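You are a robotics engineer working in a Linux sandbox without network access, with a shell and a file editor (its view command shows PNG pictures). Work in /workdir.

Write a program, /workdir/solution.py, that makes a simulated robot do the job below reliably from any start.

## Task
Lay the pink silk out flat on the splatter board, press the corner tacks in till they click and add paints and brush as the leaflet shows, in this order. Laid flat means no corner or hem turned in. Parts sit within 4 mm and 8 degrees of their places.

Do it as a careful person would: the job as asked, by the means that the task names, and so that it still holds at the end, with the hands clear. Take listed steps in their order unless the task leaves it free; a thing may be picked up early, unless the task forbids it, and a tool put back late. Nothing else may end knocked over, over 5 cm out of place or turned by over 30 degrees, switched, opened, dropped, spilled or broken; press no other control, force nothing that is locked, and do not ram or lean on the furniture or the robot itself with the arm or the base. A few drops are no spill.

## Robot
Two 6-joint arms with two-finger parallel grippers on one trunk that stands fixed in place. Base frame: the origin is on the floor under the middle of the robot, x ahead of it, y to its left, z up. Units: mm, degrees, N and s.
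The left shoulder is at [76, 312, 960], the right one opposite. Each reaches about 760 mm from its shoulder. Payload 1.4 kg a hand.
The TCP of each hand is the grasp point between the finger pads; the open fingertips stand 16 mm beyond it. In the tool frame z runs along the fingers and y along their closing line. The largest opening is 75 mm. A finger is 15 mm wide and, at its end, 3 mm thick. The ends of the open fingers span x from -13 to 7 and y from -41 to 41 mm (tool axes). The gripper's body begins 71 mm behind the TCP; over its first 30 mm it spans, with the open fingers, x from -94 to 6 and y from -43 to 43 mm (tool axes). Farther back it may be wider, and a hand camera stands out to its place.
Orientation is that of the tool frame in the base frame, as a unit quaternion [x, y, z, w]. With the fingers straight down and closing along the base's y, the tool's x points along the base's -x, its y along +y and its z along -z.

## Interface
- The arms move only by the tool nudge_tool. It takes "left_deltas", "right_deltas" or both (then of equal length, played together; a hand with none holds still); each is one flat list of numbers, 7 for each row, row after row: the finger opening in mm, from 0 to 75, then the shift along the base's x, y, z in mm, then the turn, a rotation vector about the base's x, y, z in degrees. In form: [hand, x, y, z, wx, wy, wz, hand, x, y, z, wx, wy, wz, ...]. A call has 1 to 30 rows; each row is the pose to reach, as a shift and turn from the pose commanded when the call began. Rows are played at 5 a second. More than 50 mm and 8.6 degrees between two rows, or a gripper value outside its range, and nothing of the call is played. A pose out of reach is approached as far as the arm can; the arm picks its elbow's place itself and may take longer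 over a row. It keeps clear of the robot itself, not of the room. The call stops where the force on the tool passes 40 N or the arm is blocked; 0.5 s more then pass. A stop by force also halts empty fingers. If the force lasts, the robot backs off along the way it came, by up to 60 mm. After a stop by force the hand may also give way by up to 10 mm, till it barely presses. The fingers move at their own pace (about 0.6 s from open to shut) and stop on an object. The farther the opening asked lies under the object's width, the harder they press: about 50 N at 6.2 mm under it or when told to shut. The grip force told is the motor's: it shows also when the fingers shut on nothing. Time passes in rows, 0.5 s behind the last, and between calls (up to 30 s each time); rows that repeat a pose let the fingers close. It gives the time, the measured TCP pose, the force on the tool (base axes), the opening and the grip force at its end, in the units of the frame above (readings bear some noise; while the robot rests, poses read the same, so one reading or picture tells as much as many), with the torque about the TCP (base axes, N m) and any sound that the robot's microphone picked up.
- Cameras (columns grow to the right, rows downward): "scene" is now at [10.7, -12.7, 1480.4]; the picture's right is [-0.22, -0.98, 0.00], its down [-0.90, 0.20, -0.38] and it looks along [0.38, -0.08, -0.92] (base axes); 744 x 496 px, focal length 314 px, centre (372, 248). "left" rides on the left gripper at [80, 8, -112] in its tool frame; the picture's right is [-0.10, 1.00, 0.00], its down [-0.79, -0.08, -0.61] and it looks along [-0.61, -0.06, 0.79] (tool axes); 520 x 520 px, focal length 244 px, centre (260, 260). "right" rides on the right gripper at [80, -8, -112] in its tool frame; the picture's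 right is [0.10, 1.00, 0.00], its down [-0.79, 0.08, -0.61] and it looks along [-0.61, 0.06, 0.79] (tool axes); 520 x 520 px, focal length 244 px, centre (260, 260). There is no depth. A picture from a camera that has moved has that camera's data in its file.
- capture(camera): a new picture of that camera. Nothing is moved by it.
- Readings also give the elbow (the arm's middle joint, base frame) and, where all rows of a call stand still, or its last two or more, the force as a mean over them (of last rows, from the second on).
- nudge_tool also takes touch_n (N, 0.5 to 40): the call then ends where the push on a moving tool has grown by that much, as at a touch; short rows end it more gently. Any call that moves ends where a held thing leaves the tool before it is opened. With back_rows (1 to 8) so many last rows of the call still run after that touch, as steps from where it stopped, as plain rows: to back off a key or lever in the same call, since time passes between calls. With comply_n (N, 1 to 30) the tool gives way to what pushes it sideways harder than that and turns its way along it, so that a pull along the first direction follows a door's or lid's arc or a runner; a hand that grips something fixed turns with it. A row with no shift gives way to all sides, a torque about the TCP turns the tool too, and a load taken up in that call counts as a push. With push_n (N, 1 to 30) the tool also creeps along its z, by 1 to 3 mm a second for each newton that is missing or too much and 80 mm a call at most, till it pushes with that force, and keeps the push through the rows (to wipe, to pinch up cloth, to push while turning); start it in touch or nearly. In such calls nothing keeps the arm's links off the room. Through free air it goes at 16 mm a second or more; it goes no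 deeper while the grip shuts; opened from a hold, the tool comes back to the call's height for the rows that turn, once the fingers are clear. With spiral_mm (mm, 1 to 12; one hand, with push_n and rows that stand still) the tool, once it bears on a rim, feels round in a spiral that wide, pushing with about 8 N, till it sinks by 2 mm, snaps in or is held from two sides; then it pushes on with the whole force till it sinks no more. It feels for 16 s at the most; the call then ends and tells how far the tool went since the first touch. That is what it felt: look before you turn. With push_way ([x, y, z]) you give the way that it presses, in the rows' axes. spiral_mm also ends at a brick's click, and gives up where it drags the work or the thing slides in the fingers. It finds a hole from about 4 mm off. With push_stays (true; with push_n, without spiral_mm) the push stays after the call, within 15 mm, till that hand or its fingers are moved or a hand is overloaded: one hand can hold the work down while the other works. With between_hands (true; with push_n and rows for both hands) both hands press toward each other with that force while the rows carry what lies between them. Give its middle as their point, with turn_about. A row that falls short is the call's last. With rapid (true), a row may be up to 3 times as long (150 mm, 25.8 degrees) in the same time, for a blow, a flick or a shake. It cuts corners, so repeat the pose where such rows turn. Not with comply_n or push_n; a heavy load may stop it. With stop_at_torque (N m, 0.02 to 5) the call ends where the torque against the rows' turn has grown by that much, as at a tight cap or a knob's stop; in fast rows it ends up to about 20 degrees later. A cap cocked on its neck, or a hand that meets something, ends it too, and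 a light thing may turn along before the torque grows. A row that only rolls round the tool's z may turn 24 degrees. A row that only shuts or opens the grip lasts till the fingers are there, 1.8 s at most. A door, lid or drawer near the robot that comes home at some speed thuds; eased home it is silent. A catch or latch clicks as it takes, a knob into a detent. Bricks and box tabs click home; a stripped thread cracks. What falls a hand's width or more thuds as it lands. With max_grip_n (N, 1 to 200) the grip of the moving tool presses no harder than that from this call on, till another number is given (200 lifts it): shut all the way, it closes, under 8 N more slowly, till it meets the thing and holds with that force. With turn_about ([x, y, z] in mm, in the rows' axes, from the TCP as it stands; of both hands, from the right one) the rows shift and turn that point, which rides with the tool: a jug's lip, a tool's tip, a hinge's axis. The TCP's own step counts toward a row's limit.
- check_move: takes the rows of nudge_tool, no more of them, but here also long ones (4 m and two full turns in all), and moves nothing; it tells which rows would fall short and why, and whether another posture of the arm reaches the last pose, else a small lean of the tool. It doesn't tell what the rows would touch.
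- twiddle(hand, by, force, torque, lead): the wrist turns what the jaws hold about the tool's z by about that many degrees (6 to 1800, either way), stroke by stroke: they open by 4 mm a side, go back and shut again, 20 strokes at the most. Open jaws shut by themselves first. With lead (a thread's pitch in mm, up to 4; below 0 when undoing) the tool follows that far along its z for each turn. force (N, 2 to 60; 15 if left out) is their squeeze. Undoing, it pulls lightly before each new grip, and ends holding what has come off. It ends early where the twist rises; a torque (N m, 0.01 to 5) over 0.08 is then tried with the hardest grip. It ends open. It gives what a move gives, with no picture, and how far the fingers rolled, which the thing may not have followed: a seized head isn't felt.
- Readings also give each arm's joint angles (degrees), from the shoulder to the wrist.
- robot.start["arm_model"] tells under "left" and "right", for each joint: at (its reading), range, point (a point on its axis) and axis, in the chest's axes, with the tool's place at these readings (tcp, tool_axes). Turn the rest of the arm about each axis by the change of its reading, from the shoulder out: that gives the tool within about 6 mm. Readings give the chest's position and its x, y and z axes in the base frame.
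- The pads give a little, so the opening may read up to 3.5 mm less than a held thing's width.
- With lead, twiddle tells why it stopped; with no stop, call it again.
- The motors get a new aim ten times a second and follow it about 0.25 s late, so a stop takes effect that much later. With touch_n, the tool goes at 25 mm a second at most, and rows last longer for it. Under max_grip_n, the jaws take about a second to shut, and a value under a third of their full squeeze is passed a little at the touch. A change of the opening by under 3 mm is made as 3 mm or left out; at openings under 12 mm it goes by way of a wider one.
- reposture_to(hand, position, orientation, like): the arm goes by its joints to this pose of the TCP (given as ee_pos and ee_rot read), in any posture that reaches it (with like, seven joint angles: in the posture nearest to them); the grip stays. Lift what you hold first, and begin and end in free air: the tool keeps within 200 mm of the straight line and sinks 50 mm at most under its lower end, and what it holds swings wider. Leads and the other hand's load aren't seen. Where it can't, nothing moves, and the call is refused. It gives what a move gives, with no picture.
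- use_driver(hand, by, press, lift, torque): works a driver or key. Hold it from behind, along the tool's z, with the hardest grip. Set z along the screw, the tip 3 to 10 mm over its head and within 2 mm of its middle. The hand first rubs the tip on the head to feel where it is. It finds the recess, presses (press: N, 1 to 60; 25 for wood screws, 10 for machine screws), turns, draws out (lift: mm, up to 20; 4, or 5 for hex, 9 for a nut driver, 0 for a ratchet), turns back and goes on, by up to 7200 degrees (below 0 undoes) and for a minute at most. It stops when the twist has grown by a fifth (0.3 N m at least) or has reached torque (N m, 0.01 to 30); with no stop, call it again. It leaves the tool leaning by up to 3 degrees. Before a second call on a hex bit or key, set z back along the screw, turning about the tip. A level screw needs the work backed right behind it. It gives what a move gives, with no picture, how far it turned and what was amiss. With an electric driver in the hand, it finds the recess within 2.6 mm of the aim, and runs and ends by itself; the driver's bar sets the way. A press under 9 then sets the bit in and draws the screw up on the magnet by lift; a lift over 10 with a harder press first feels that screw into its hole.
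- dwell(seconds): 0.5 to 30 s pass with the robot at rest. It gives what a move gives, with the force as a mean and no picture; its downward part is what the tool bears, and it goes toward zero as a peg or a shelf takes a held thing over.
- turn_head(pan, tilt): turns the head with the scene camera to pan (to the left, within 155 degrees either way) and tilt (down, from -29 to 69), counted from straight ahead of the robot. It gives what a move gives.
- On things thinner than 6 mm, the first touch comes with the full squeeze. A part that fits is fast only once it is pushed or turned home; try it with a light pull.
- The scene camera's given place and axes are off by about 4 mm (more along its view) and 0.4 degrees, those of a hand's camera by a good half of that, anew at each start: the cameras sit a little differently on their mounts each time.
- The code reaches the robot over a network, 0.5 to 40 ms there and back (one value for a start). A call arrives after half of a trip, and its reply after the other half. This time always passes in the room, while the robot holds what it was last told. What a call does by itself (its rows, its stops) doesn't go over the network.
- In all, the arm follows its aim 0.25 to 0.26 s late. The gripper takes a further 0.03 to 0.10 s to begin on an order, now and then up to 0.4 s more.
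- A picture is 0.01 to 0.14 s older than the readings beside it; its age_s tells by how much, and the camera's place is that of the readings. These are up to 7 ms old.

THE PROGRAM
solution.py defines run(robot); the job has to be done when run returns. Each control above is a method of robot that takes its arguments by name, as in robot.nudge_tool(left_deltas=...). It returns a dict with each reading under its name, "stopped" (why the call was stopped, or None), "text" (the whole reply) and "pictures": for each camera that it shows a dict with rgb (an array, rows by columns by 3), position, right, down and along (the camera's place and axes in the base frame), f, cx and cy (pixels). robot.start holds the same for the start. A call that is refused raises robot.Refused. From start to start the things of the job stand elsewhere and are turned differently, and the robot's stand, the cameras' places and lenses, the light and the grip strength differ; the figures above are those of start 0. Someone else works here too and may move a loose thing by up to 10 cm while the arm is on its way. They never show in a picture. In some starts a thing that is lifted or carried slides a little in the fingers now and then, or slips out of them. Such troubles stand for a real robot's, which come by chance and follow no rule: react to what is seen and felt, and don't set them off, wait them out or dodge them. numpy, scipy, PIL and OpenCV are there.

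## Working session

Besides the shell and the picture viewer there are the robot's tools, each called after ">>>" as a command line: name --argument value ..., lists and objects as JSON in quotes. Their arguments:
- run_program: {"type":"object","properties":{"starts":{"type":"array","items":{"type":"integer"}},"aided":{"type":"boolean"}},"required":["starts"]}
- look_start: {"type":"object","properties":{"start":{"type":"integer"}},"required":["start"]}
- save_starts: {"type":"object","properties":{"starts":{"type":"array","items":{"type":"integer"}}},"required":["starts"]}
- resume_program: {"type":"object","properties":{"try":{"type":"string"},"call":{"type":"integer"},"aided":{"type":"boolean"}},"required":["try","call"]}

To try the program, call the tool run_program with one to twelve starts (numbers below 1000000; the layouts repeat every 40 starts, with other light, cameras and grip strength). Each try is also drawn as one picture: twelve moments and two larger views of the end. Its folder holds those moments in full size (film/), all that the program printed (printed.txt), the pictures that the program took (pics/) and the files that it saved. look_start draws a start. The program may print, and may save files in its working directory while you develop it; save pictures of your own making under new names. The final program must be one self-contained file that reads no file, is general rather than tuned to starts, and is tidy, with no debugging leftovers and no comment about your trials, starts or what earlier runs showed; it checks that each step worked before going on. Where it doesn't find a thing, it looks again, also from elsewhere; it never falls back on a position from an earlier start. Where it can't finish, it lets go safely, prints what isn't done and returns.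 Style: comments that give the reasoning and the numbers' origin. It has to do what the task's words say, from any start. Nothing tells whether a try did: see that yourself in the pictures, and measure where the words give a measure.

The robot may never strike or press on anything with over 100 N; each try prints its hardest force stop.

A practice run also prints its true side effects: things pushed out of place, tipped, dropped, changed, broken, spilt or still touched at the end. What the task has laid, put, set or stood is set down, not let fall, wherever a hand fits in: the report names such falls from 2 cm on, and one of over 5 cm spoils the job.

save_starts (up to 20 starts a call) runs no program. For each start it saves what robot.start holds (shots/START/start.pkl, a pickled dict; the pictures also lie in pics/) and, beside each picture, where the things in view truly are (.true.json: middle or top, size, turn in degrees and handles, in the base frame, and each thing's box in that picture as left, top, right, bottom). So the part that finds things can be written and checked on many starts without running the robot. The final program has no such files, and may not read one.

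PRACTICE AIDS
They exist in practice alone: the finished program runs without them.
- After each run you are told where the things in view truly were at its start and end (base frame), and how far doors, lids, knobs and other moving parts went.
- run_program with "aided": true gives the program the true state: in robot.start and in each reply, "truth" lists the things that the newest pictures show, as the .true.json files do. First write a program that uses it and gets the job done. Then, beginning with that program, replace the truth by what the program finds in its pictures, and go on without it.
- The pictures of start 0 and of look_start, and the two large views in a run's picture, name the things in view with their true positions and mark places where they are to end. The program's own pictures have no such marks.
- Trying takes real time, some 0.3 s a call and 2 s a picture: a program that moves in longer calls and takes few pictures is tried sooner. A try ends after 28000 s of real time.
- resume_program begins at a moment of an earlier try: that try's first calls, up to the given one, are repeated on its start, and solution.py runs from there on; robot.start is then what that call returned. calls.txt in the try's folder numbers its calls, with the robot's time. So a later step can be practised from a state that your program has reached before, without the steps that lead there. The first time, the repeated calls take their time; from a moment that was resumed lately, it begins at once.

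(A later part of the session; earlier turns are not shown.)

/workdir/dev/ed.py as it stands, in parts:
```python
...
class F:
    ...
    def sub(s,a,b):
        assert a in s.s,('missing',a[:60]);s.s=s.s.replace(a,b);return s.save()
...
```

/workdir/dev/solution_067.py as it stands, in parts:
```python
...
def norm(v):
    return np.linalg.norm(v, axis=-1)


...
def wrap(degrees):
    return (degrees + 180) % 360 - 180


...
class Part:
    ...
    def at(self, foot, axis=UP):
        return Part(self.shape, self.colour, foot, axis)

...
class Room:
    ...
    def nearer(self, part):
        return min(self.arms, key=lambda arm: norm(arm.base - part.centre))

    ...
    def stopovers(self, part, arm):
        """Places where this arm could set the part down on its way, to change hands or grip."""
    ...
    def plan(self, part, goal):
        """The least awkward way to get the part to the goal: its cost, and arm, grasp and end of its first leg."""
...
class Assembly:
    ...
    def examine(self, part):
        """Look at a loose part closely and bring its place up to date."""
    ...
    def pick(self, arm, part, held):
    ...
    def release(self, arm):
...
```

```bash
cd /workdir; ls; cmp solution.py dev/solution_067.py && echo same; wc -l solution.py dev/src/*.py
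```

```text
dev
pics
runs
shots
solution.py
start0
v
same
  2254 solution.py
   201 dev/src/10_geometry.py
   298 dev/src/20_board.py
   297 dev/src/30_parts.py
    89 dev/src/35_silk_sight.py
   365 dev/src/40_arm.py
   311 dev/src/50_room.py
   110 dev/src/55_robot.py
   173 dev/src/60_silk.py
   409 dev/src/70_assembly.py
    21 dev/src/80_job.py
  4528 total
```

```bash
cd /workdir; cat dev/src/70_assembly.py
```

```text
# ------------------------------------------------- tacks, paints and brush

# Places that between them show the table beside the wooden strip, and others for the rest of the work area.
SURVEY = ((-130, 290), (-120, 450), (30, 450), (180, 370), (40, 300))
WIDER_SURVEY = ((-100, 140), (80, 120), (80, -90), (-80, -90))
# Newtons on a tack, step by step, so that it gets no more than it needs. Push fits take up to about 25,
# and the joints' friction swallows up to 10 more.
PRESSES = (8, 12, 15, 18, 21, 24, 27, 30, 33, 36)
# Newtons on the tack block and on a tack that is wedged in it. Half of the first would tip the block.
HOLD_DOWN, PULL = 24.0, 8.0
# Twice round a circle of 1 mm radius, from its middle and back there.
STIRRING = heading(np.arange(0, 721, 45)) * np.minimum(np.hanning(17) * 3, 1)[:, None]
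# If a part misses its seat twice, the pictures put it a little off. Then the aim goes round, a seat's play away.
AIMS = np.vstack([np.zeros((2, 3)), 2.5 * heading(vec(0, 120, 240, 60, 180, 300))])
# A part that has slid in the fingers may read this much off its width, as a tack's neck is thinner than its head.
SLID = 7.0
# So many goes at one seat are enough to try both hands and several grasps.
ROUNDS = 8
# Within each step of the leaflet, the far seats come first, so that no hand has to reach over what is done.
GOALS = ([Part(TACK, "teal", HOLES[k] - SEAT_DEPTH[TACK] * UP) for k in ((1, -1), (-1, -1), (1, 1), (-1, 1))] +
         [Part(POT, colour, well - SEAT_DEPTH[POT] * UP) for colour, well in reversed(WELLS.items())] +
         [Part(BRUSH, "white", HOLDER - SEAT_DEPTH[BRUSH] * UP)])


def without_ring(goal, view):
    """A pot's ring has its colour and might pass for its outline."""
    view = copy(view)
    view.free = view.free.copy()
    if goal.shape is POT:
        view.hide(WELLS[goal.colour] + RING * heading(np.arange(0, 360, 15)), 1)
    return view


def is_seated(goal, views):
    """Whether the views show the part in its seat, within the task's 4 mm and 8 degrees."""
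    # From straight above, nothing of a pot shows outside its ring; with the ring in sight, the fit has to be better.
    for least, shown in ((PLAIN, [without_ring(goal, view) for view in views]), (CLEAR, views)):
        seen = goal.fit(shown, 3, 4, (5, 3, 2))
        log("seated", seen)
        if seen.quality > least and norm(seen.centre - goal.centre) < 4 and angle_between(seen.axis, UP) < 8:
            return True
    return False


class Assembly:
    """Finding the small parts and putting them in their seats."""

    def __init__(self, robot):
        self.robot, self.room = robot, robot.room
        self.surveys = 0
        self.taken = None  # the part that was last picked up, as it lay, and the axes of the hand that took it

    def survey(self):
        """Look over the table and note all loose parts. Later surveys look from other sides, and on the board too."""
        robot, room = self.robot, self.room
        twist = (0, 30, -30)[self.surveys % 3]
        for arm in robot.arms:
            robot.park(arm)
        views = [robot.overview()]
        for aim in WIDER_SURVEY if self.surveys else ():
            views += robot.look_at(robot.right, vec(*aim, 0), 280, twist, 10, twist)
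        robot.park(robot.right)
        for aim in SURVEY:
            views += robot.look_at(robot.left, vec(*aim, TABLE), 260, twist, 5, twist)
        room.chart(views)
        known = room.loose + room.placed
        for goal in room.placed + self.missing()[:1] if self.surveys else ():
            if goal not in room.placed or not is_seated(goal, views):
                views += self.check_seat(goal)
        self.surveys += 1
        kinds = [(TACK, "teal"), (BRUSH, "white")] + [(POT, colour) for colour in WELLS]
        found = [part for shape, colour in kinds for part in self.loose_parts(views, shape, colour)]
        # What does not show at all may still be where it was, so the arms keep clear of that place.
        names = [part.name for part in found]
        room.loose = found + [copy(part) for part in known if part.name not in names and not self.is_placed(part)]
        for part in found:
            log("found", part)
            if part.shape is BRUSH:
                room.note_rest(part)

    def close_views(self, part):
        """Views from two sides, by the nearer hand."""
        robot = self.robot
        arm = self.room.nearer(part)
        robot.park(self.room.other(arm))
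        return [view for side in (-40, 40) for view in robot.look_at(arm, part.centre, 230, side, 10)]

    def check_seat(self, goal):
        """Settle from close by whether a seat has its part. Gives the views."""
        views, placed = self.close_views(goal), self.room.placed
        seated = is_seated(goal, views)
        if goal in placed and views and not seated:
            placed.remove(goal)
            self.room.loose.append(goal)
        # No picture tells whether a tack has clicked.
        elif goal not in placed and seated and goal.shape is not TACK:
            placed.append(goal)
        log("seat checked", goal.name, len(views), seated)
        return views

    def is_placed(self, part):
        # Seen from one side only, a seated tack may be put 30 mm off along the line of sight.
        return any(norm(part.centre - done.centre) < (36 if part.name == done.name else 25)
                   for done in self.room.placed)

    def loose_parts(self, views, shape, colour):
        return [part for part in find_parts(views, shape, colour) if not self.is_placed(part)] if views else []

    def examine(self, part):
        """Look at a loose part closely and bring its place up to date."""
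        views = self.close_views(part)
        found = self.loose_parts(views, part.shape, part.colour)
        if all(norm(other.centre - part.centre) > 30 for other in found):
            # A search from scratch can miss a part that lies oddly. Its last known pose is a better first guess.
            again = part.fit(views, 5, 8, (5, 3, 2))
            if again.quality > CLEAR:
                found.append(again)
        seen = min(found, default=None, key=lambda other: norm(other.centre - part.centre))
        log("examined", len(views), seen, seen and seen.centre - part.centre)
        others = [other for other in self.room.loose if other is not part and other.name == part.name]
        if not seen or any(norm(seen.centre - other.centre) < 30 for other in others):
            raise Trouble(f"the {part.name} is no longer where it was")
        if seen.shape is POT and seen.axis[2] < 0.25:
            seen = max(seen, seen.at(2 * seen.centre - seen.foot, -seen.axis), key=lambda pot: pot.seam(views))
        part.foot, part.axis = seen.foot, seen.axis

    def check_grip(self, arm, held, slack=SLID):
        # The pads give, so the opening reads about 1.5 mm under the part's width.
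        if arm.width < 3 or abs(arm.width + 1.5 - held.girth) > slack:
            raise Trouble(f"the {held.name} is not properly in the fingers")

    def pick(self, arm, part, held):
        robot, room = self.robot, self.room
        robot.park(room.other(arm))
        p, R = self.pose_for(arm, held, part)
        arm.opening = held.girth + GAPE
        robot.travel(arm, arm.joints(p + HOVER * away(R), R))
        # Two looks on the way down: the part may have been moved, and the last millimetre counts.
        for height, within in ((HOVER, 3), (22, 1)):
            arm.settle(p + height * away(R), R, within)
            view = robot.look(arm)
            for other in room.loose + room.placed:
                if norm(other.centre - view.p) < norm(part.centre - view.p) - 20:
                    view.hide(np.vstack(other.pieces), 3)
            if view.sees(np.vstack(part.pieces)).mean() < 0.2:
                continue  # a pot or the robot's plate is in the way; the grip will tell
            seen = part.fit([view], (8, 8, 1), 2 if part.shape is TACK else (0.5, 0.5, 2))
            log("before pick", seen, seen.foot - part.foot)
            if seen.quality < PLAIN - 0.1:  # so close and aslant, glints take more of the silhouette
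                raise Trouble(f"the {part.name} is no longer where it was")
            # One picture tells the way to a part well, but a pixel of its width is 3 mm of its distance.
            ray = unit(seen.centre - view.p)
            farther = ray @ (seen.centre - part.centre)
            part.foot, part.axis = seen.foot + ray * (np.clip(farther, -2, 2) - farther), seen.axis
            p, R = nearest_hold(held, part, R)
        arm.move(p, R, step=8)
        arm.settle(p, R, 1)
        wedged = room.is_wedged(part) and self.hold_block(room.other(arm), part)
        arm.grip(0)
        log("gripped", arm.width, arm.pose()[0] - p, part)
        self.check_grip(arm, held, 4.0)
        room.loose.remove(part)
        arm.held, self.taken = part.seen_from(*arm.pose()), (part, R)
        if wedged:
            self.work_loose(arm)
        else:
            # Straight up until a pin is out of its hole, or the brush out of its notches.
            arm.move(p + 16 * UP, R, step=6)
        arm.move(p + HOVER * away(R), R, step=15)
        self.check_grip(arm, arm.held)

    def hold_block(self, arm, part):
        """The light block would come up with a tack that sticks in it. True if this hand now holds it down."""
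        (block,) = self.room.block
        spots = block.centre + grid(*[np.linspace(-0.75, 0.75, 7)] * 2, [1]) * block.half @ block.axes.T
        # Held between the tack and its own middle, the block does not tip.
        for spot in sorted(spots, key=lambda spot: norm(spot - (block.centre + part.foot) / 2)):
            cost, R = self.room.handiest(arm, [spot], alone=False)
            if cost < 5 * REGRIP:
                log("hold block", spot, cost, angle_between(R[:, 2], -UP), (part.foot - block.centre) @ block.axes)
                self.robot.press_on(arm, spot, R, 0, HOLD_DOWN)
                return True
        return False

    def work_loose(self, arm):
        """Stir the held tack under a pull till the block lets it go, and take the other hand off that."""
        robot, (p, R), rise = self.robot, arm.pose(), 0.0
        arm.touching = True
        # The head creeps in the fingers as the pin does in the wood, so after 18 mm it is gripped anew.
        for radius in np.minimum(np.linspace(2.5, 6, 45), 3.5):
            arm.push = PULL * UP
            arm.follow(arm.joints(p + rise * UP + radius * STIRRING, R))
            rise = arm.pose()[0][2] - p[2]
            log("rise", rise, arm.force, arm.held.moved(*arm.pose()))
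            if rise > 18:
                break
        robot.ease(arm)
        # Once the pin is out, the soft arm springs up by 25 mm or more.
        if rise < 25:
            self.release(arm)
        robot.lift(self.room.other(arm))
        robot.park(self.room.other(arm))
        arm.touching = False
        if not arm.held:
            raise Trouble("the tack sticks in its block")

    def pose_for(self, arm, held, place):
        cost, p, R = self.room.best_pose(arm, held, place, ignore=place, ask=True)
        if cost == np.inf:
            raise Trouble(f"the {arm.name} hand has no room to handle the {held.name}")
        return p, R

    def sight_held(self, arm, goal, watcher):
        """Measure how the part sits in the fingers. Its own hand's camera can't tell depth; the watcher's can."""
        self.check_grip(arm, arm.held)
        views = [without_ring(goal, self.robot.look(hand)) for hand in (arm, watcher) if hand]
        seen = arm.held.moved(*arm.pose()).fit_in_hand(views)
        log("held", seen, arm.width, len(views))
        if seen.quality > PLAIN:
            arm.held = seen.seen_from(*arm.pose())

    def set_down(self, arm, p, R):
        """Go down to this pose and 4 mm on, so that the part surely bears. False if it is held up on the way."""
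        arm.touching, arm.push = True, 0 * UP
        arm.follow(arm.line(p - 4 * UP, R, step=3))
        log("set down", arm.pose()[0] - p, arm.force, arm.held.moved(*arm.pose()))
        return arm.pose()[0][2] - p[2] < 5

    def lower(self, arm, goal, depth):
        """Let the part down into a seat of this depth. False if it is held up on the way."""
        p, R = nearest_hold(arm.held, goal, arm.pose()[1])
        if not depth:
            return self.set_down(arm, p, R)
        for height in (7, 3):
            arm.move(p + (depth + height) * UP, R, step=3)
        arm.settle(vec(*p[:2], arm.pose()[0][2] - 0.5), R, 1.5)
        arm.touching = True
        # The arm gives about 1 mm to the newton, so stages of 8 mm press on a rim only lightly.
        for height in np.linspace(depth, 0, int(depth / 8) + 2)[1:]:
            arm.push = -2 * UP
            arm.follow(arm.line(p + height * UP, R, step=3))  # a stop at the touch is no mishap
            for radius in (2, 3.5, 0):
                lag = arm.pose()[0][2] - p[2] - height
                if lag < 3:
                    break
                if not radius:
                    return False
                # Friction can hold it on the seat's bevel; stirring lets it slide in.
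                log("stir", height, lag, arm.held.moved(*arm.pose()))
                arm.push = -4 * UP
                arm.follow(arm.joints(p + (height + lag - 3) * UP + radius * STIRRING, R))
                arm.follow(arm.line(p + height * UP, R, step=3))
        log("down", arm.pose()[0] - p, arm.force, arm.held.moved(*arm.pose()))
        return True

    def place(self, arm, goal):
        """Carry the held part to a seat or stopover and set it down, still holding it. Gives the hand that watches."""
        robot, room = self.robot, self.room
        mouth = HOLDER[2] if norm((goal.foot - HOLDER)[:2]) < 5 else ground(goal.foot)
        depth = max(mouth - goal.foot[2], 0)
        above = goal.at(goal.foot + depth * UP, goal.axis)
        p, R = nearest_hold(arm.held, above, self.pose_for(arm, arm.held, goal)[1])
        robot.travel(arm, arm.joints(p + (HOVER - depth) * UP, R))
        self.check_grip(arm, arm.held)
        watcher = room.other(arm)
        if not robot.look_at(watcher, above.foot + 25 * UP, 240, 0, 45):
            watcher = None
        self.sight_held(arm, goal, watcher)
        for aim in AIMS:
            p, R = nearest_hold(arm.held, above, R)
            # Setting the part upright swings the arm, maybe too near the watcher to go down and press.
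            if watcher and "other arm" in arm.objection(p - 30 * UP, R):
                robot.park(watcher)
                watcher = None
            arm.move(p + 12 * UP, R, step=10)
            arm.touching = False
            self.sight_held(arm, goal, watcher)
            p, R = nearest_hold(arm.held, above, R)
            arm.move(p + aim + 5 * UP, R, step=4)
            arm.settle(p + aim + 2 * UP, R)
            if self.lower(arm, goal.at(goal.foot + aim, goal.axis), depth):
                self.check_grip(arm, arm.held)
                return watcher
            arm.push = 0 * UP
        arm.move(p + 12 * UP, R, step=10)
        raise Trouble(f"the {goal.name} does not go into its seat")

    def press_home(self, arm, clicks):
        """Press the held tack, harder and harder, until more than so many clicks have been heard."""
        (x, y, _), R = arm.pose()
        for force in PRESSES:
            arm.push = -force * UP
            whole = arm.follow(np.tile(arm.joints(vec(x, y, arm.pose()[0][2] - 1), R), (3, 1)))
            if arm.link.clicks > clicks or not whole:
                break
        log("pressed", force, arm.force, arm.link.clicks > clicks, arm.held.moved(*arm.pose()))

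    def release(self, arm):
        self.robot.ease(arm)
        p, R = arm.pose()
        arm.grip(arm.held.girth + GAPE)
        # The fingers slip off a standing brush sideways, and off anything else upward.
        out = -R[:, 2] if arm.held.shape is BRUSH else away(R)
        arm.held = None
        arm.move(p + 25 * out, R, step=10)
        arm.touching = False
        arm.move(p + HOVER * out, R)

    def bring(self, goal):
        """One go at getting such a part into its seat, by way of stopovers if need be."""
        robot, room = self.robot, self.room
        parts = [part for part in room.loose if part.name == goal.name]
        if not parts:
            raise Trouble(f"no loose {goal.name} is to be seen")
        # One that lies on the seat has to be used, or it would be in the way.
        parts = [part for part in parts if norm(part.centre - goal.centre) < 45] or parts
        parts = [part for part in parts if not part.stuck] or parts
        part = parts[0] if len(parts) == 1 else min(parts, key=lambda one: room.plan(one, goal)[0] - 10 * one.quality)
        for _ in range(4):
            self.examine(part)
            if part.stuck:
                # It is left alone: it would come free with a jerk, far harder than the 100 N that are allowed.
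                raise Stuck(f"the {part.name} is stuck in the table")
            cost, arm, held, place = room.plan(part, goal)
            log("plan", cost, arm.name, atan2(-held.axis[0], -held.axis[2]), place.centre, place.axis)
            if cost == np.inf:
                break
            room.tried.append((arm, held, part.centre))
            self.pick(arm, part, held)
            clicks = robot.link.clicks
            watcher = self.place(arm, place)
            if place is goal and goal.shape is TACK:
                self.press_home(arm, clicks)
            self.release(arm)
            part = place.at(place.foot, place.axis)
            room.loose.append(part)
            if place is goal:
                home = goal.shape is not TACK or robot.link.clicks > clicks
                if not home or not is_seated(goal, [robot.look(hand) for hand in (arm, watcher) if hand]):
                    raise Trouble(f"the {goal.name} is not home in its seat")
                room.loose.remove(part)
                return
        raise Trouble(f"no hand can take the {goal.name} to its place")

    def put_back(self, arm):
        """Set the held part down where it was taken, or, if it is a tack that stood upright, on a free spot."""
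        robot, room, (part, R) = self.robot, self.room, self.taken
        if part.shape is TACK and part.axis[2] > 0.95:
            # Set down on its point, it may go into the table and stick there. Leaning on its disc, it doesn't.
            poses = [room.best_pose(arm, arm.held, stop) + (stop,)
                     for stop in room.stopovers(part, arm) if stop.axis[2] < 0.95]
            _, _, R, part = min(poses + [(10 * REGRIP, None, R, part)], key=lambda pose: pose[0])
        p, R = nearest_hold(arm.held, part, R)
        if norm(arm.pose()[0] - p) > HOVER + 5 or part is not self.taken[0]:
            robot.lift(arm)
            robot.park(room.other(arm))
            robot.travel(arm, arm.joints(p + HOVER * away(R), R))
        arm.move(p + 16 * UP, R, step=15)
        self.set_down(arm, p, R)
        self.release(arm)
        room.loose.append(part)

    def recover(self):
        """Get the hands empty and clear."""
        for arm in self.robot.arms:
            if arm.held and arm.width > 3:
                self.put_back(arm)
            arm.held = None
        self.robot.withdraw()

    def let_go(self, arm):
        """The last resort for a part that can't be put back: lower it where the hand is till it bears, and open."""
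        p, R = arm.pose()
        lowest = min(np.vstack(arm.held.moved(p, R).pieces), key=lambda point: point[2])
        self.set_down(arm, p - (lowest[2] - ground(lowest)) * UP, R)
        self.release(arm)

    def missing(self):
        return [goal for goal in GOALS if goal not in self.room.placed]

    def assemble(self, laying):
        """Seat the parts in turn. A last survey has to show that they and the silk are all still in place."""
        rounds, troubles = [], [Trouble("a part does not stay in its seat")]
        # A part that is stuck gets a second look, to be sure; more goes would not free it.
        while rounds.count(len(self.missing())) < ROUNDS and sum(isinstance(one, Stuck) for one in troubles) < 2:
            rounds.append(len(self.missing()))
            try:
                self.recover()
                self.survey()
                laying.keep()
                if not self.missing():
                    return
                for goal in self.missing():
                    self.bring(goal)
                    self.room.placed.append(goal)
                    if goal.shape is TACK:
                        # If that has shifted the silk, it is put right before the job goes on.
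                        laying.keep()
            except Trouble as trouble:
                log("TROUBLE", trouble)
                troubles.append(trouble)
        with suppress(Trouble):
            self.recover()
        for arm in self.robot.arms:
            if arm.held:
                self.let_go(arm)
        raise troubles[-1]
```

```bash
cd /workdir; cat dev/src/50_room.py; cat dev/src/80_job.py; sed -n 105,125p dev/src/10_geometry.py; cat dev/stub_lying.py; cat dev/t_660.py
```

```text
# ---------------------------------------------------------------- the room

# Joint angles at which an arm waits: drawn in, high, and swung out of the head camera's way.
PARKED = {"left": vec(55, 0, 100, 75, 0, 0), "right": vec(-55, 0, 100, 75, 0, 0)}
# From this far up a hand comes down on a part; it clears the 40 mm pots, and the camera sees the whole part.
HOVER = 50.0
# The spot of the fingers' ends (tool frame) that touches first.
TIP = vec(4, 0, FINGERTIP)
# The edge of the fingers' slide (tool frame) that is lowest when the hand leans back.
SLIDE_EDGE = grid([-94], (-43, 0, 43), [-71])
# The fingers open this much wider than what they take.
GAPE = 19.0
# The leaflet stands 265 mm high on the table.
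LEAFLET_TOP = 250.0
# The middle of what the hand leaves free in its camera's picture, in tool axes.
CLEAR_SIGHT = unit(vec(-0.25, 0, 1))
# What setting a part down and taking it again costs, on the scale of Room.costs, where an easy pose has 2.
REGRIP = 6.0
# The joint limits and the balls that stand for the hand have this margin (degrees, mm), to be used as a last resort.
MARGIN = 3.0
# How far each part sinks into its seat before it bears on it. A tack then goes 1 mm more as it clicks.
SEAT_DEPTH = {TACK: 10.5, POT: 10.5, BRUSH: 29.5}


def joint_line(a, b):
    """Rows from a to b in joint space, eased at both ends and short enough for nudge_tool with friction added."""
    p, R = forward(np.linspace(a, b, 21))
    count = int(20 * max(norm(np.diff(p, axis=0)).max() / 38, norm(rotvec(R[1:] @ inverse(R[:-1]))).max() / 6.3)) + 1
    return a + np.outer(np.r_[np.arange(0.5, count), count] / count, b - a)


def grasps(part):
    """Ways to hold the part, as its poses in the tool frame, each with a cost.

    Leaning forward is cheaper than back, as the part then shows in front of the camera.
    """
    for height, spot, _, leans, cost in part.shape.holds:
        for lean in leans:
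            axis = -vec(sin(lean), 0, cos(lean))
            yield part.at(spot - height * axis, axis), cost + abs(lean - 10) / 40 + (lean < 0)


def holding(held, place, spins):
    """Hand poses, spun about the part's axis, that put the held part in this place."""
    R = frame_about(place.axis) @ rot("z", spins) @ frame_about(held.axis).T
    return place.foot - R @ held.foot, R


def nearest_hold(held, place, R):
    """Of those poses, the one that is turned least from R."""
    axis = R @ held.axis
    R = turn(unit(np.cross(axis, place.axis)) * angle_between(axis, place.axis)) @ R
    return place.foot - R @ held.foot, R


class Room:
    """What stands where, and how the arms get about among it."""

    def __init__(self, arms):
        self.arms = arms
        middle, axes = sum(arm.base for arm in arms) / 2, arms[0].axes
        # The plate that both arms stand on, as the head's and the hands' cameras show it.
        self.plate = Solid(middle + axes @ (-60, 0, -130), (160, 428, 40), axes)
        self.fixtures = [Solid((0, 0, TABLE - 500), (2000, 2000, 500)),
                         Solid((0, (STRIP_END - BOARD_HALF) / 2, -50), (BOARD_HALF, (STRIP_END + BOARD_HALF) / 2, 50))]
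        self.holder = Solid(HOLDER - HOLDER_HALF * UP, [HOLDER_HALF] * 3)
        self.block, self.rest, self.loose, self.placed = [], [], [], []
        self.bare = self.to_leaflet = None
        self.tried = []

    def chart(self, views):
        """Find the bare table, the leaflet and the tack block."""
        likeness, seen = WORK_AREA.layers(views, "table")
        on_table = WORK_AREA.points[..., 2] == TABLE
        bare = (blur((likeness * seen).max(0), 1) > 0.5) & on_table
        self.bare = WORK_AREA.depth(bare)
        # Behind the board, whatever hides a patch of table wider than two pots counts as the leaflet.
        hidden = grow(shrink(~bare & (WORK_AREA.points[..., 0] > BOARD_HALF + 15), 13), 14)
        leaflet = np.any(blobs(hidden, 1500) + [~on_table & bare], 0)
        self.to_leaflet = cv2.distanceTransform(np.uint8(~leaflet), cv2.DIST_L2, 5).clip(0, 200) * WORK_AREA.step
        wood = shrink((WORK_AREA.votes(views, "wood", 18) > 0.4) & on_table, 2)
        for patch in blobs(wood, 400)[:1]:
            corners = WORK_AREA.place(cv2.boxPoints(cv2.minAreaRect(np.float32(pixels_of(grow(patch, 2))))))
            sides = np.diff(corners[:3, :2], axis=0)
            self.block = [Solid((*corners.mean(0)[:2], TABLE), (*norm(sides) / 2, 18), rot("z", bearing(sides[0])))]

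    def note_rest(self, brush):
        """A brush that lies well off the table is on its rest, whose notches hold it 33 and 117 mm from its end."""
        if not self.rest and brush.centre[2] > ground(brush.centre) + 10:
            axes = rot("z", bearing(brush.axis))
            self.rest = [Solid((*(brush.foot + along * brush.axis)[:2], TABLE), half, axes)
                         for along, half in ((33, (6, 15, 15)), (117, (6, 15, 15)), (75, (50, 16, 4)))]

    def is_wedged(self, part):
        """Whether a tack sticks in the block's wood. In its holes, 28 mm off the middle each way, it stands loose."""
        return any(abs(abs((part.foot - block.centre) @ block.axes)[:2] - 28).max() > 6
                   for block in self.block if part.axis[2] > 0.95 and block.distance(vec(*part.foot[:2], TABLE)) < -8)

    def nearer(self, part):
        return min(self.arms, key=lambda arm: norm(arm.base - part.centre))

    def other(self, arm):
        return self.arms[arm is self.arms[0]]

    def mask(self, view, own=None):
        """Tell the view what the robot itself hides, and what else may stand before a part."""
        uv = np.dstack(np.indices(view.free.shape)[::-1])
        hidden = np.any([(self.plate.distance(view.on_level(uv, level)) < 6) & (view.p[2] > level)
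                         for level in self.plate.centre[2] + self.plate.half[2] * vec(-1, 0, 1)], 0)
        rays = np.float32(view.rays(uv))
        for arm in self.arms:
            if arm is not own:
                (centres,), radii = arm.balls(arm.q[None], arm.width)
                for offset, radius in zip(np.float32(centres - view.p), radii + 2):
                    hidden |= rays @ offset > np.sqrt(max(offset @ offset - radius ** 2, 0))
        view.free[hidden] = 0
        view.solids = self.fixtures + [self.holder] + self.block

    def clearance(self, arm, q, opening, ignore=None, held=None, alone=False):
        """At n joint readings: mm left to the table and board, and mm left to everything else.

        With `alone`, the other arm is left out, as it will make way.
        """
        centres, radii = arm.balls(q, opening)
        if held:
            p, R = arm.pose(q)
            along = held.foot + np.outer(np.linspace(0.1, 0.9, 7) * held.shape.length, held.axis)
            centres = np.concatenate([centres, p[:, None] + along @ inverse(R)], 1)
            radii = np.r_[radii, [held.shape.radius] * len(along)]
        below = np.min([(solid.distance(centres) - radii).min(1) for solid in self.fixtures], 0)
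        pixels = np.clip(WORK_AREA.pixel(centres), 0, vec(*self.to_leaflet.shape[::-1]) - 1)
        gaps = [np.maximum(sample(self.to_leaflet, pixels), centres[..., 2] - LEAFLET_TOP)]
        middle = centres.mean((0, 1))
        extent = norm(centres - middle).max() + 100
        parts = [part.solid() for part in self.loose + self.placed if part is not ignore]
        gaps += [solid.distance(centres) for solid in [self.plate, self.holder] + self.block + self.rest + parts
                 if solid.distance(middle) < extent]
        if not alone:
            gaps.append(self.other(arm).distance(centres))
        return below, np.minimum((np.min(gaps, 0) - radii).min(1), arm.guard_gap(q, opening))

    def route(self, arm, goal, ignore=None):
        """Joint rows to the goal: straight if that is clear, else by the shortest detour that is."""
        def vias(q):
            p, R = arm.pose(q)
            drawn_in = np.r_[q[0], PARKED[arm.name][1:5], q[5]]
            shifted = arm.joints(p + np.array([(0, 0, 50), (0, 0, 120), (70, 0, 40), (-70, 0, 40)]), R[None])
            return [q, *shifted[joint_room(shifted) > 0], *(q + share * (drawn_in - q) for share in (0.25, 0.5, 1))]

        def gap(path):
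            return np.min(self.clearance(arm, path, max(arm.width, arm.opening), ignore, arm.held))

        # Moving fast, the hand strays by up to 10 mm; where an end of the way is tighter, that has to do.
        enough, best = min(18.0, gap(np.array([arm.q, goal])) - 2), (-np.inf, None)
        ways = [np.array([arm.q, a, b, goal]) for a in vias(arm.q) for b in vias(goal)]
        for way in sorted(ways, key=lambda way: norm(np.diff(way, axis=0)).sum()):
            path = np.vstack([joint_line(a, b) for a, b in zip(way, way[1:]) if norm(a - b) > 0] + [goal])
            best = max(best, (gap(path), path), key=lambda entry: entry[0])
            if best[0] >= enough:
                break
        if best[0] < min(enough, 5):
            raise Trouble(f"no clear way for the {arm.name} arm")
        return best[1]

    def costs(self, arm, p, R, opening, ignore=None, alone=True):
        """How awkward each hand pose is, with the way down to it; infinite if it can't be had."""
        q = arm.joints(p + away(R) * vec(0, HOVER / 2, HOVER)[:, None, None], R)
        room = joint_room(q).min(0)
        cost, fits = np.full(len(p), np.inf), room > -MARGIN
        if fits.any():
            q = q[:, fits]
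            gaps = np.reshape(self.clearance(arm, q.reshape(-1, 6), opening, ignore, alone=alone), (2, 3, -1)).min(1)
            left = np.vstack([room[fits], gaps]).T
            tight = ((12, 6, 30) / (np.maximum(left, 0) + (2, 2, 1))).sum(1) + 40 * np.maximum(1 - left.min(1), 0)
            twist = (q[0, :, 4] / 60) ** 2 + (q[0, :, 5] / 110) ** 2
            # With the elbow under 35 degrees, a millimetre outward swings it so far that the hand bobs up and down.
            stretch = (np.maximum(45 - q[..., 2].min(0), 0) / 3) ** 2
            strain = 5 * arm.overstrain(q).max(0)
            cost[fits] = np.where(left.min(1) > -MARGIN, tight + twist + stretch + strain, np.inf)
        return cost

    def handiest(self, arm, spots, R=None, opening=0, alone=True):
        """Cost and axes of the least awkward way, of these or of all, to have the fingertips at the spots."""
        if R is None:
            R = tool(*grid(np.arange(-90, 91, 30) + bearing(spots[0] - arm.base), np.arange(5, 60, 9)).T)
        cost = sum(self.costs(arm, spot + 8 * UP - R @ TIP, R, opening, alone=alone) for spot in spots)
        # The more the fingers lean, the more they skid as they press.
        cost = cost + (angle_between(R[:, :, 2], -UP) / 20) ** 2
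        return cost.min(), R[cost.argmin()]

    def best_pose(self, arm, held, place, ignore=None, ask=False):
        """The least awkward hand pose that has the held part in this place: cost, position, axes.

        With `ask` the hand is about to go there.
        """
        p, R = holding(held, place, np.arange(0, 360, 5 if ask else 10))
        cost = self.costs(arm, p, R, held.girth + GAPE, ignore)
        if held.shape is TACK and ground(place.foot) == 0:
            # The robot's guard goes by the command, which lies far beyond the hand while it presses with 24 N.
            q = arm.joints(p, R)
            cost += np.clip(3 - arm.guard_gap(q - 24 * levers(q) @ UP / STIFFNESS, held.girth), 0, 40) / 3
        if ground(place.foot) == 0:
            # The slide must not come down on the board before the part is home. A grip that is 5 degrees off
            # lowers it by 10 mm, and the wrist that bends as a tack is pressed by as much again. Over the silk,
            # which a mere touch would shift, it keeps another 10 mm to spare.
            slide = p[:, None] + SLIDE_EDGE @ inverse(R)
            wanted = 10 + 10 * (held.shape is TACK) + 10 * (abs(slide[..., :2]).max(-1) < SILK_SIZE / 2)
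            cost += 3 * np.maximum(wanted - slide[..., 2] + ground(slide), 0).max(1)
        # The robot's guard is known only to within 5 mm, so it has the last word.
        while ask and cost.min() < np.inf and arm.objection(p[cost.argmin()], R[cost.argmin()]):
            cost[cost.argmin()] = np.inf
        return cost.min(), p[cost.argmin()], R[cost.argmin()]

    def stopovers(self, part, arm):
        """Places where this arm could set the part down on its way, to change hands or grip."""
        spots = WORK_AREA.points[::4, ::4].reshape(-1, 3)
        # With its fingers straight down, a hand reaches the table from about 200 to 490 mm off its arm's base.
        spots = spots[abs(norm((spots - arm.base)[:, :2]) - 345) < 145]

        def roomiest(axis, count):
            place = part.resting(0 * UP, axis, TABLE)
            along = np.linspace(-0.5, 0.5, 9)
            points = spots[:, None] + np.outer(along * part.shape.length, axis)
            free = np.min([sample(self.bare, WORK_AREA.pixel(points))] +
                          [other.solid().distance(points + 20 * UP) for other in self.loose], 0) - part.shape.radius
            # Its middle needs room for the fingers, its ends only for themselves.
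            free = np.where(free.min(1) > 5, (free + 60 * abs(along)).min(1), 0)
            for _ in range(count):
                if free.max() > 12:
                    spot = spots[free.argmax()]
                    free[norm(spots - spot) < 70] = 0
                    yield place.at(place.foot + (*spot[:2], 0), axis)

        if part.shape is POT:
            # One that lies with its lid away from the robot has to be turned round before a hand can set it up.
            ways = range(0, 360, 45) if part.axis[2] < 0.5 else ()
            return [*roomiest(UP, 8), *(place for way in ways for place in roomiest(heading(way), 2))]
        if part.shape is BRUSH:
            return [place for way in range(0, 360, 30) for place in roomiest(heading(way), 2)]
        # A tack stands safely in an empty hole or leans on the table. One that has fallen over may only get as far
        # up as 55 degrees, from where it tips back onto its pin; one that stands on its head is first laid down.
        holes = [part.at(hole - SEAT_DEPTH[TACK] * UP) for hole in HOLES.values()
                 if all(norm(hole - other.centre) > 45 for other in self.loose + self.placed)]
        tilt = TACK_TILTS[0] if part.axis[2] > 0.5 else 55 if part.axis[2] > -0.8 else TACK_TILTS[1]
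        return holes + [place for way in range(0, 360, 60)
                        for place in roomiest(sin(tilt) * heading(way) + cos(tilt) * UP, 3)]

    def plan(self, part, goal):
        """The least awkward way to get the part to the goal: its cost, and arm, grasp and end of its first leg."""
        def failures(arm, held):
            """What has been tried on this part in vain costs more each time, so that the next go is another."""
            return sum(2 + 6 * (angle_between(held.axis, grasp.axis) < 17) for hand, grasp, centre in self.tried
                       if hand is arm and norm(centre - part.centre) < 25)

        arms, holds, handy = zip(*[(arm, held, (cost + failures(arm, held)) / 2)
                                   for arm in self.arms for held, cost in grasps(part)])

        def rate(place, so_far, lift=0.0):
            place = place.at(place.foot + lift * UP, place.axis)
            return np.array([cost + self.best_pose(arm, held, place, part)[0] if cost < np.inf else cost
                             for arm, held, cost in zip(arms, holds, so_far)])

        take, put = rate(part, handy), rate(goal, handy)
        if self.is_wedged(part):
            # The nearer hand is better kept free to hold the block down.
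            take += [3 * REGRIP * (arm is self.nearer(part)) for arm in arms]
        options = [(take + put, goal)]
        for hand in self.arms if (take + put).min() > 3 * REGRIP else []:
            own = np.where([arm is hand for arm in arms], take, np.inf)
            for stop in self.stopovers(part, hand) if own.min() < np.inf else []:
                # Leaning fingers meet the table just before the thin brush does, which is near enough to let it go.
                first = rate(stop, own, 2.5 * (part.shape is BRUSH))
                if first.min() < np.inf:
                    onward = rate(stop, put).min()
                    if onward > 200:
                        # The goal is still out of reach from there. The easier it is to take again, the likelier
                        # it is that a further stopover leads on.
                        onward = 200 + min(rate(stop, handy).min(), 200)
                    options.append((first + REGRIP + onward, stop))
        costs, place = min(options, key=lambda option: option[0].min())
        return costs.min(), arms[costs.argmin()], holds[costs.argmin()], place

    def viewpoints(self, arm, aim, distance, yaw=0, lean=10, roll=0):
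        """Joint angles from which the hand's camera sees the aim; first those about as far off and turned as wished."""
        toward = bearing(aim - arm.base)
        choices = grid(np.arange(-90, 91, 15) + toward, np.arange(-34, 76, 8), np.arange(-60, 61, 30) + roll,
                       (0, 80, 160))
        R, farther = tool(*choices.T[:3]), choices[:, 3]
        sight = apply(R, CLEAR_SIGHT)
        q = arm.joints(aim - R @ arm.mount - (distance + farther)[:, None] * sight, R)
        cost = norm(rotvec(R @ tool(toward + yaw, lean, roll).T)) + 100 / (abs(joint_room(q)) + 1) + farther / 6
        # A line of sight that grazes the robot's plate loses the near side of the table behind it.
        passing = self.plate.distance(aim - vec(110, 130, 150)[:, None, None] * sight).min(0)
        cost += 1.5 * np.maximum(70 - passing, 0) + 10 * arm.overstrain(q)
        q = q[np.argsort(cost)]
        q = q[joint_room(q) > 2][:600]
        # Looking needs no tight spots.
        q = q[np.min(self.clearance(arm, q, WIDE_OPEN), 0) > 35] if len(q) else q
        holder = self.other(arm)
        if len(q) and holder.held:
            # The hand that is watched will go down, and its command as far again when it presses.
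            centres, radii = arm.balls(q, WIDE_OPEN)
            q = q[np.min([holder.distance(centres + depth * UP) - radii for depth in (HOVER, 2 * HOVER)], (0, 2)) > 30]
        if len(q) and holder.held:
            # The line of sight to the part should clear that hand, its wrist and the board by 12 degrees.
            foot, along = holder.held.moved(*holder.pose()).foot, np.arange(45, 240, 15)[:, None]
            ways = unit(arm.camera(q, arm.slack, arm.errors)[0] - foot)
            gaps = np.minimum(holder.distance(foot + along[..., None] * ways), along * ways[:, 2])
            q = q[np.argsort(-np.minimum(atan2(gaps, along).min(0), 12), kind="stable")]
        return q

# ------------------------------------------------------------------ the job

def run(robot):
    robot, assembly = Robot(robot), None
    try:
        robot.find_board()
        for arm in robot.arms:
            robot.calibrate(arm)
            robot.park(arm)
        laying = Laying(robot)
        laying.lay()
        assembly = Assembly(robot)
        log("snap", assembly)
        assembly.assemble(laying)
        print("The splatter board is set up.")
    except Trouble as trouble:
        undone = [goal.name for goal in assembly.missing()] if assembly else ["silk", "tacks", "paints", "brush"]
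        print(f"Stopped, as {trouble}. Not done: {', '.join(undone) or 'the last check'}.")
    for arm in robot.arms if robot.room else ():
        with suppress(Trouble):
            robot.park(arm)
    """Fingers down, leaning toward the bearing `yaw` and rolled about themselves."""
    return rot("z", yaw) @ rot("y", -np.asarray(lean)) @ rot("z", roll) @ FINGERS_DOWN


def ramp(x, low, high):
    """0 at `low`, 1 at `high`, whichever is the greater."""
    return np.clip((x - low) / (high - low), 0, 1)


def wrap(degrees):
    return (degrees + 180) % 360 - 180


class Solid:
    """A box with these half sizes or, if `turned`, a cylinder about its z."""

    def __init__(self, centre, half, axes=np.eye(3), turned=False):
        self.centre, self.half, self.axes, self.turned = vec(*centre), vec(*half), axes, turned

    def distance(self, points):
        local = abs((points - self.centre) @ self.axes)
import sys,traceback; sys.path.insert(0,'/workdir/dev')
import rec,sol
def run(robot):
    robot=rec.start(robot)
    try:
        r=sol.Robot(robot);r.find_board();r.room.placed=sol.GOALS[:{7:5,16:6,641:3}[robot.k]]
        for arm in r.arms:r.calibrate(arm);r.park(arm)
        laying=sol.Laying(r);a=sol.Assembly(r);sol.log('snap',a);a.assemble(laying);sol.log('DONE')
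    except Exception: sol.log(traceback.format_exc()[-700:])
from t_mc import *
import json
for k,v in rec.scenes([20]):
    room=make(k,v);B=rec.LAY[k][0]
room.block=[Solid(vec(398,284,749)-B,(55,55,9),rot('z',-103))]
room.placed=GOALS[:3];room.loose=[p for p in room.loose if p.shape is not TACK]
blue=[p for p in room.loose if p.colour=='blue'][0];print(blue.centre+B)
views=[]
for n in (645,647,677,679,708,710):
    f=f'/workdir/runs/067_start660/pics/{n}_left';j=json.load(open(f+'.json'));j={a:np.array(b) if isinstance(b,list) else b for a,b in j.items()};j['rgb']=cv2.imread(f+'.png')[...,::-1].copy()
    w=View(j);w.p=w.p-B
    if seek_board(w,np.diag([20,20,20,4,4,4.])**2) is not None:w.balance(None);w.solids=room.fixtures+room.block;views.append(w)
part=Part(TACK,'teal',vec(356,217,740)-B).at(vec(356,217,756-19.5)-B).fit_anyhow(views)
print(len(views),(part.centre+B).round(),angle_between(part.axis,UP).round(),bearing(part.axis).round(),part.quality)
def take(room,part):
    return min(cost/2+room.best_pose(arm,held,part,part)[0] for arm in room.arms for held,cost in grasps(part))
room.loose.append(part);print('with pot',take(room,part));room.loose.remove(blue);print('without',take(room,part));rebare(room);print(chain(room,part,GOALS[3]))
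```

```bash
cd /workdir/dev
grep -n "wrap(" src/*.py; cat ed.py; cat build.sh final.sh
python3 - <<'E'
from ed import F
F('10').sub('''def wrap(degrees):
    return (degrees + 180) % 360 - 180


''','')
F('70').sub('''            if cost == np.inf:
                break
            room.tried''','''            if cost == np.inf:
                if not self.make_room(part, goal):
                    break
                continue
            room.tried''')
F('70').sub('''    def bring(self, goal):
''','''    def make_room(self, part, goal):
        """Set aside a loose neighbour that keeps the hands off the part. False if there is none."""
        room = self.room
        # The hand's body reaches about 100 mm out from its fingers.
        for other in [one for one in room.loose if 0 < norm(one.centre - part.centre) < 130 and not one.stuck]:
            room.loose.remove(other)
            in_the_way = room.plan(part, goal)[0] < np.inf
            room.loose.append(other)
            for stop in room.stopovers(other, room.nearer(other))[:1] if in_the_way else ():
                self.examine(other)
                cost, arm, held, place = room.plan(other, stop)
                log("make room", other, cost, arm.name, place.centre)
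                if cost < np.inf:
                    self.pick(arm, other, held)
                    self.place(arm, place)
                    self.release(arm)
                    room.loose.append(place.at(place.foot, place.axis))
                    return True
        return False

    def bring(self, goal):
''')
E
./build.sh; diff -r src src_067; grep -n "" ../runs/067_start660/calls.txt | sed -n '560,730p' | cut -c1-110 | awk 'NR%4==1'
```

```text
src/10_geometry.py:114:def wrap(degrees):
"""tiny edit helpers: F('40').sub(a,b).between(a,b,new).save()"""
import glob
class F:
    def __init__(s,k):s.p=glob.glob(f'/workdir/dev/src/{k}*.py')[0];s.s=open(s.p).read()
    def sub(s,a,b):
        assert a in s.s,('missing',a[:60]);s.s=s.s.replace(a,b);return s.save()
    def between(s,a,b,new):
        i=s.s.index(a);j=s.s.index(b,i) if b else len(s.s);s.s=s.s[:i]+new+s.s[j:];return s.save()
    def save(s):open(s.p,'w').write(s.s);return s
#!/bin/bash
cd /workdir/dev; cat src/*.py > sol.py; python3 -c "import sol"
#!/bin/bash
cd /workdir/dev; ./build.sh; grep -v '^ *\(log\|show\)(' sol.py > ../solution.py; cd ..; python3 -c "import solution"; grep -n 'log(\|show(' solution.py; wc -l solution.py
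diff -r src/10_geometry.py src_067/10_geometry.py
113a114,117
> def wrap(degrees):
>     return (degrees + 180) % 360 - 180
> 
> 
diff -r src/70_assembly.py src_067/70_assembly.py
309,328d308
<     def make_room(self, part, goal):
<         """Set aside a loose neighbour that keeps the hands off the part. False if there is none."""
<         room = self.room
<         # The hand's body reaches about 100 mm out from its fingers.
<         for other in [one for one in room.loose if 0 < norm(one.centre - part.centre) < 130 and not one.stuck]:
<             room.loose.remove(other)
<             in_the_way = room.plan(part, goal)[0] < np.inf
<             room.loose.append(other)
<             for stop in room.stopovers(other, room.nearer(other))[:1] if in_the_way else ():
<                 self.examine(other)
<                 cost, arm, held, place = room.plan(other, stop)
<                 log("make room", other, cost, arm.name, place.centre)
<                 if cost < np.inf:
<                     self.pick(arm, other, held)
<                     self.place(arm, place)
<                     self.release(arm)
<                     room.loose.append(place.at(place.foot, place.axis))
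<                     return True
<         return False
< 
347,349c327
<                 if not self.make_room(part, goal):
<                     break
<                 continue
---
>                 break
560:560 922.7 s capture
564:564 931.2 s capture
568:568 937.7 s nudge_tool
572:572 948.0 s nudge_tool
576:576 952.5 s nudge_tool
580:580 958.5 s nudge_tool
584:584 963.9 s capture
588:588 967.9 s capture
592:592 974.0 s capture
596:596 990.4 s capture
600:600 999.7 s capture
604:604 1012.1 s capture
608:608 1016.4 s capture
612:612 1027.4 s nudge_tool
616:616 1031.9 s nudge_tool
620:620 1036.2 s nudge_tool
624:624 1046.5 s nudge_tool
628:628 1065.5 s nudge_tool
632:632 1075.1 s nudge_tool
636:636 1083.7 s nudge_tool
640:640 1088.2 s nudge_tool
644:644 1097.2 s capture
648:648 1101.5 s capture
652:652 1105.5 s capture
656:656 1112.8 s capture
660:660 1131.1 s capture
664:664 1141.0 s capture
668:668 1149.5 s capture
672:672 1153.8 s capture
676:676 1163.2 s nudge_tool
680:680 1167.2 s nudge_tool
684:684 1173.3 s nudge_tool
688:688 1189.2 s nudge_tool
692:692 1198.4 s nudge_tool
696:696 1210.5 s nudge_tool
700:700 1214.8 s nudge_tool
704:704 1222.8 s nudge_tool
708:708 1227.9 s capture
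712:712 1232.4 s capture
716:716 1240.7 s capture
720:720 1258.2 s capture
724:724 1267.5 s capture
728:728 1279.7 s capture
```

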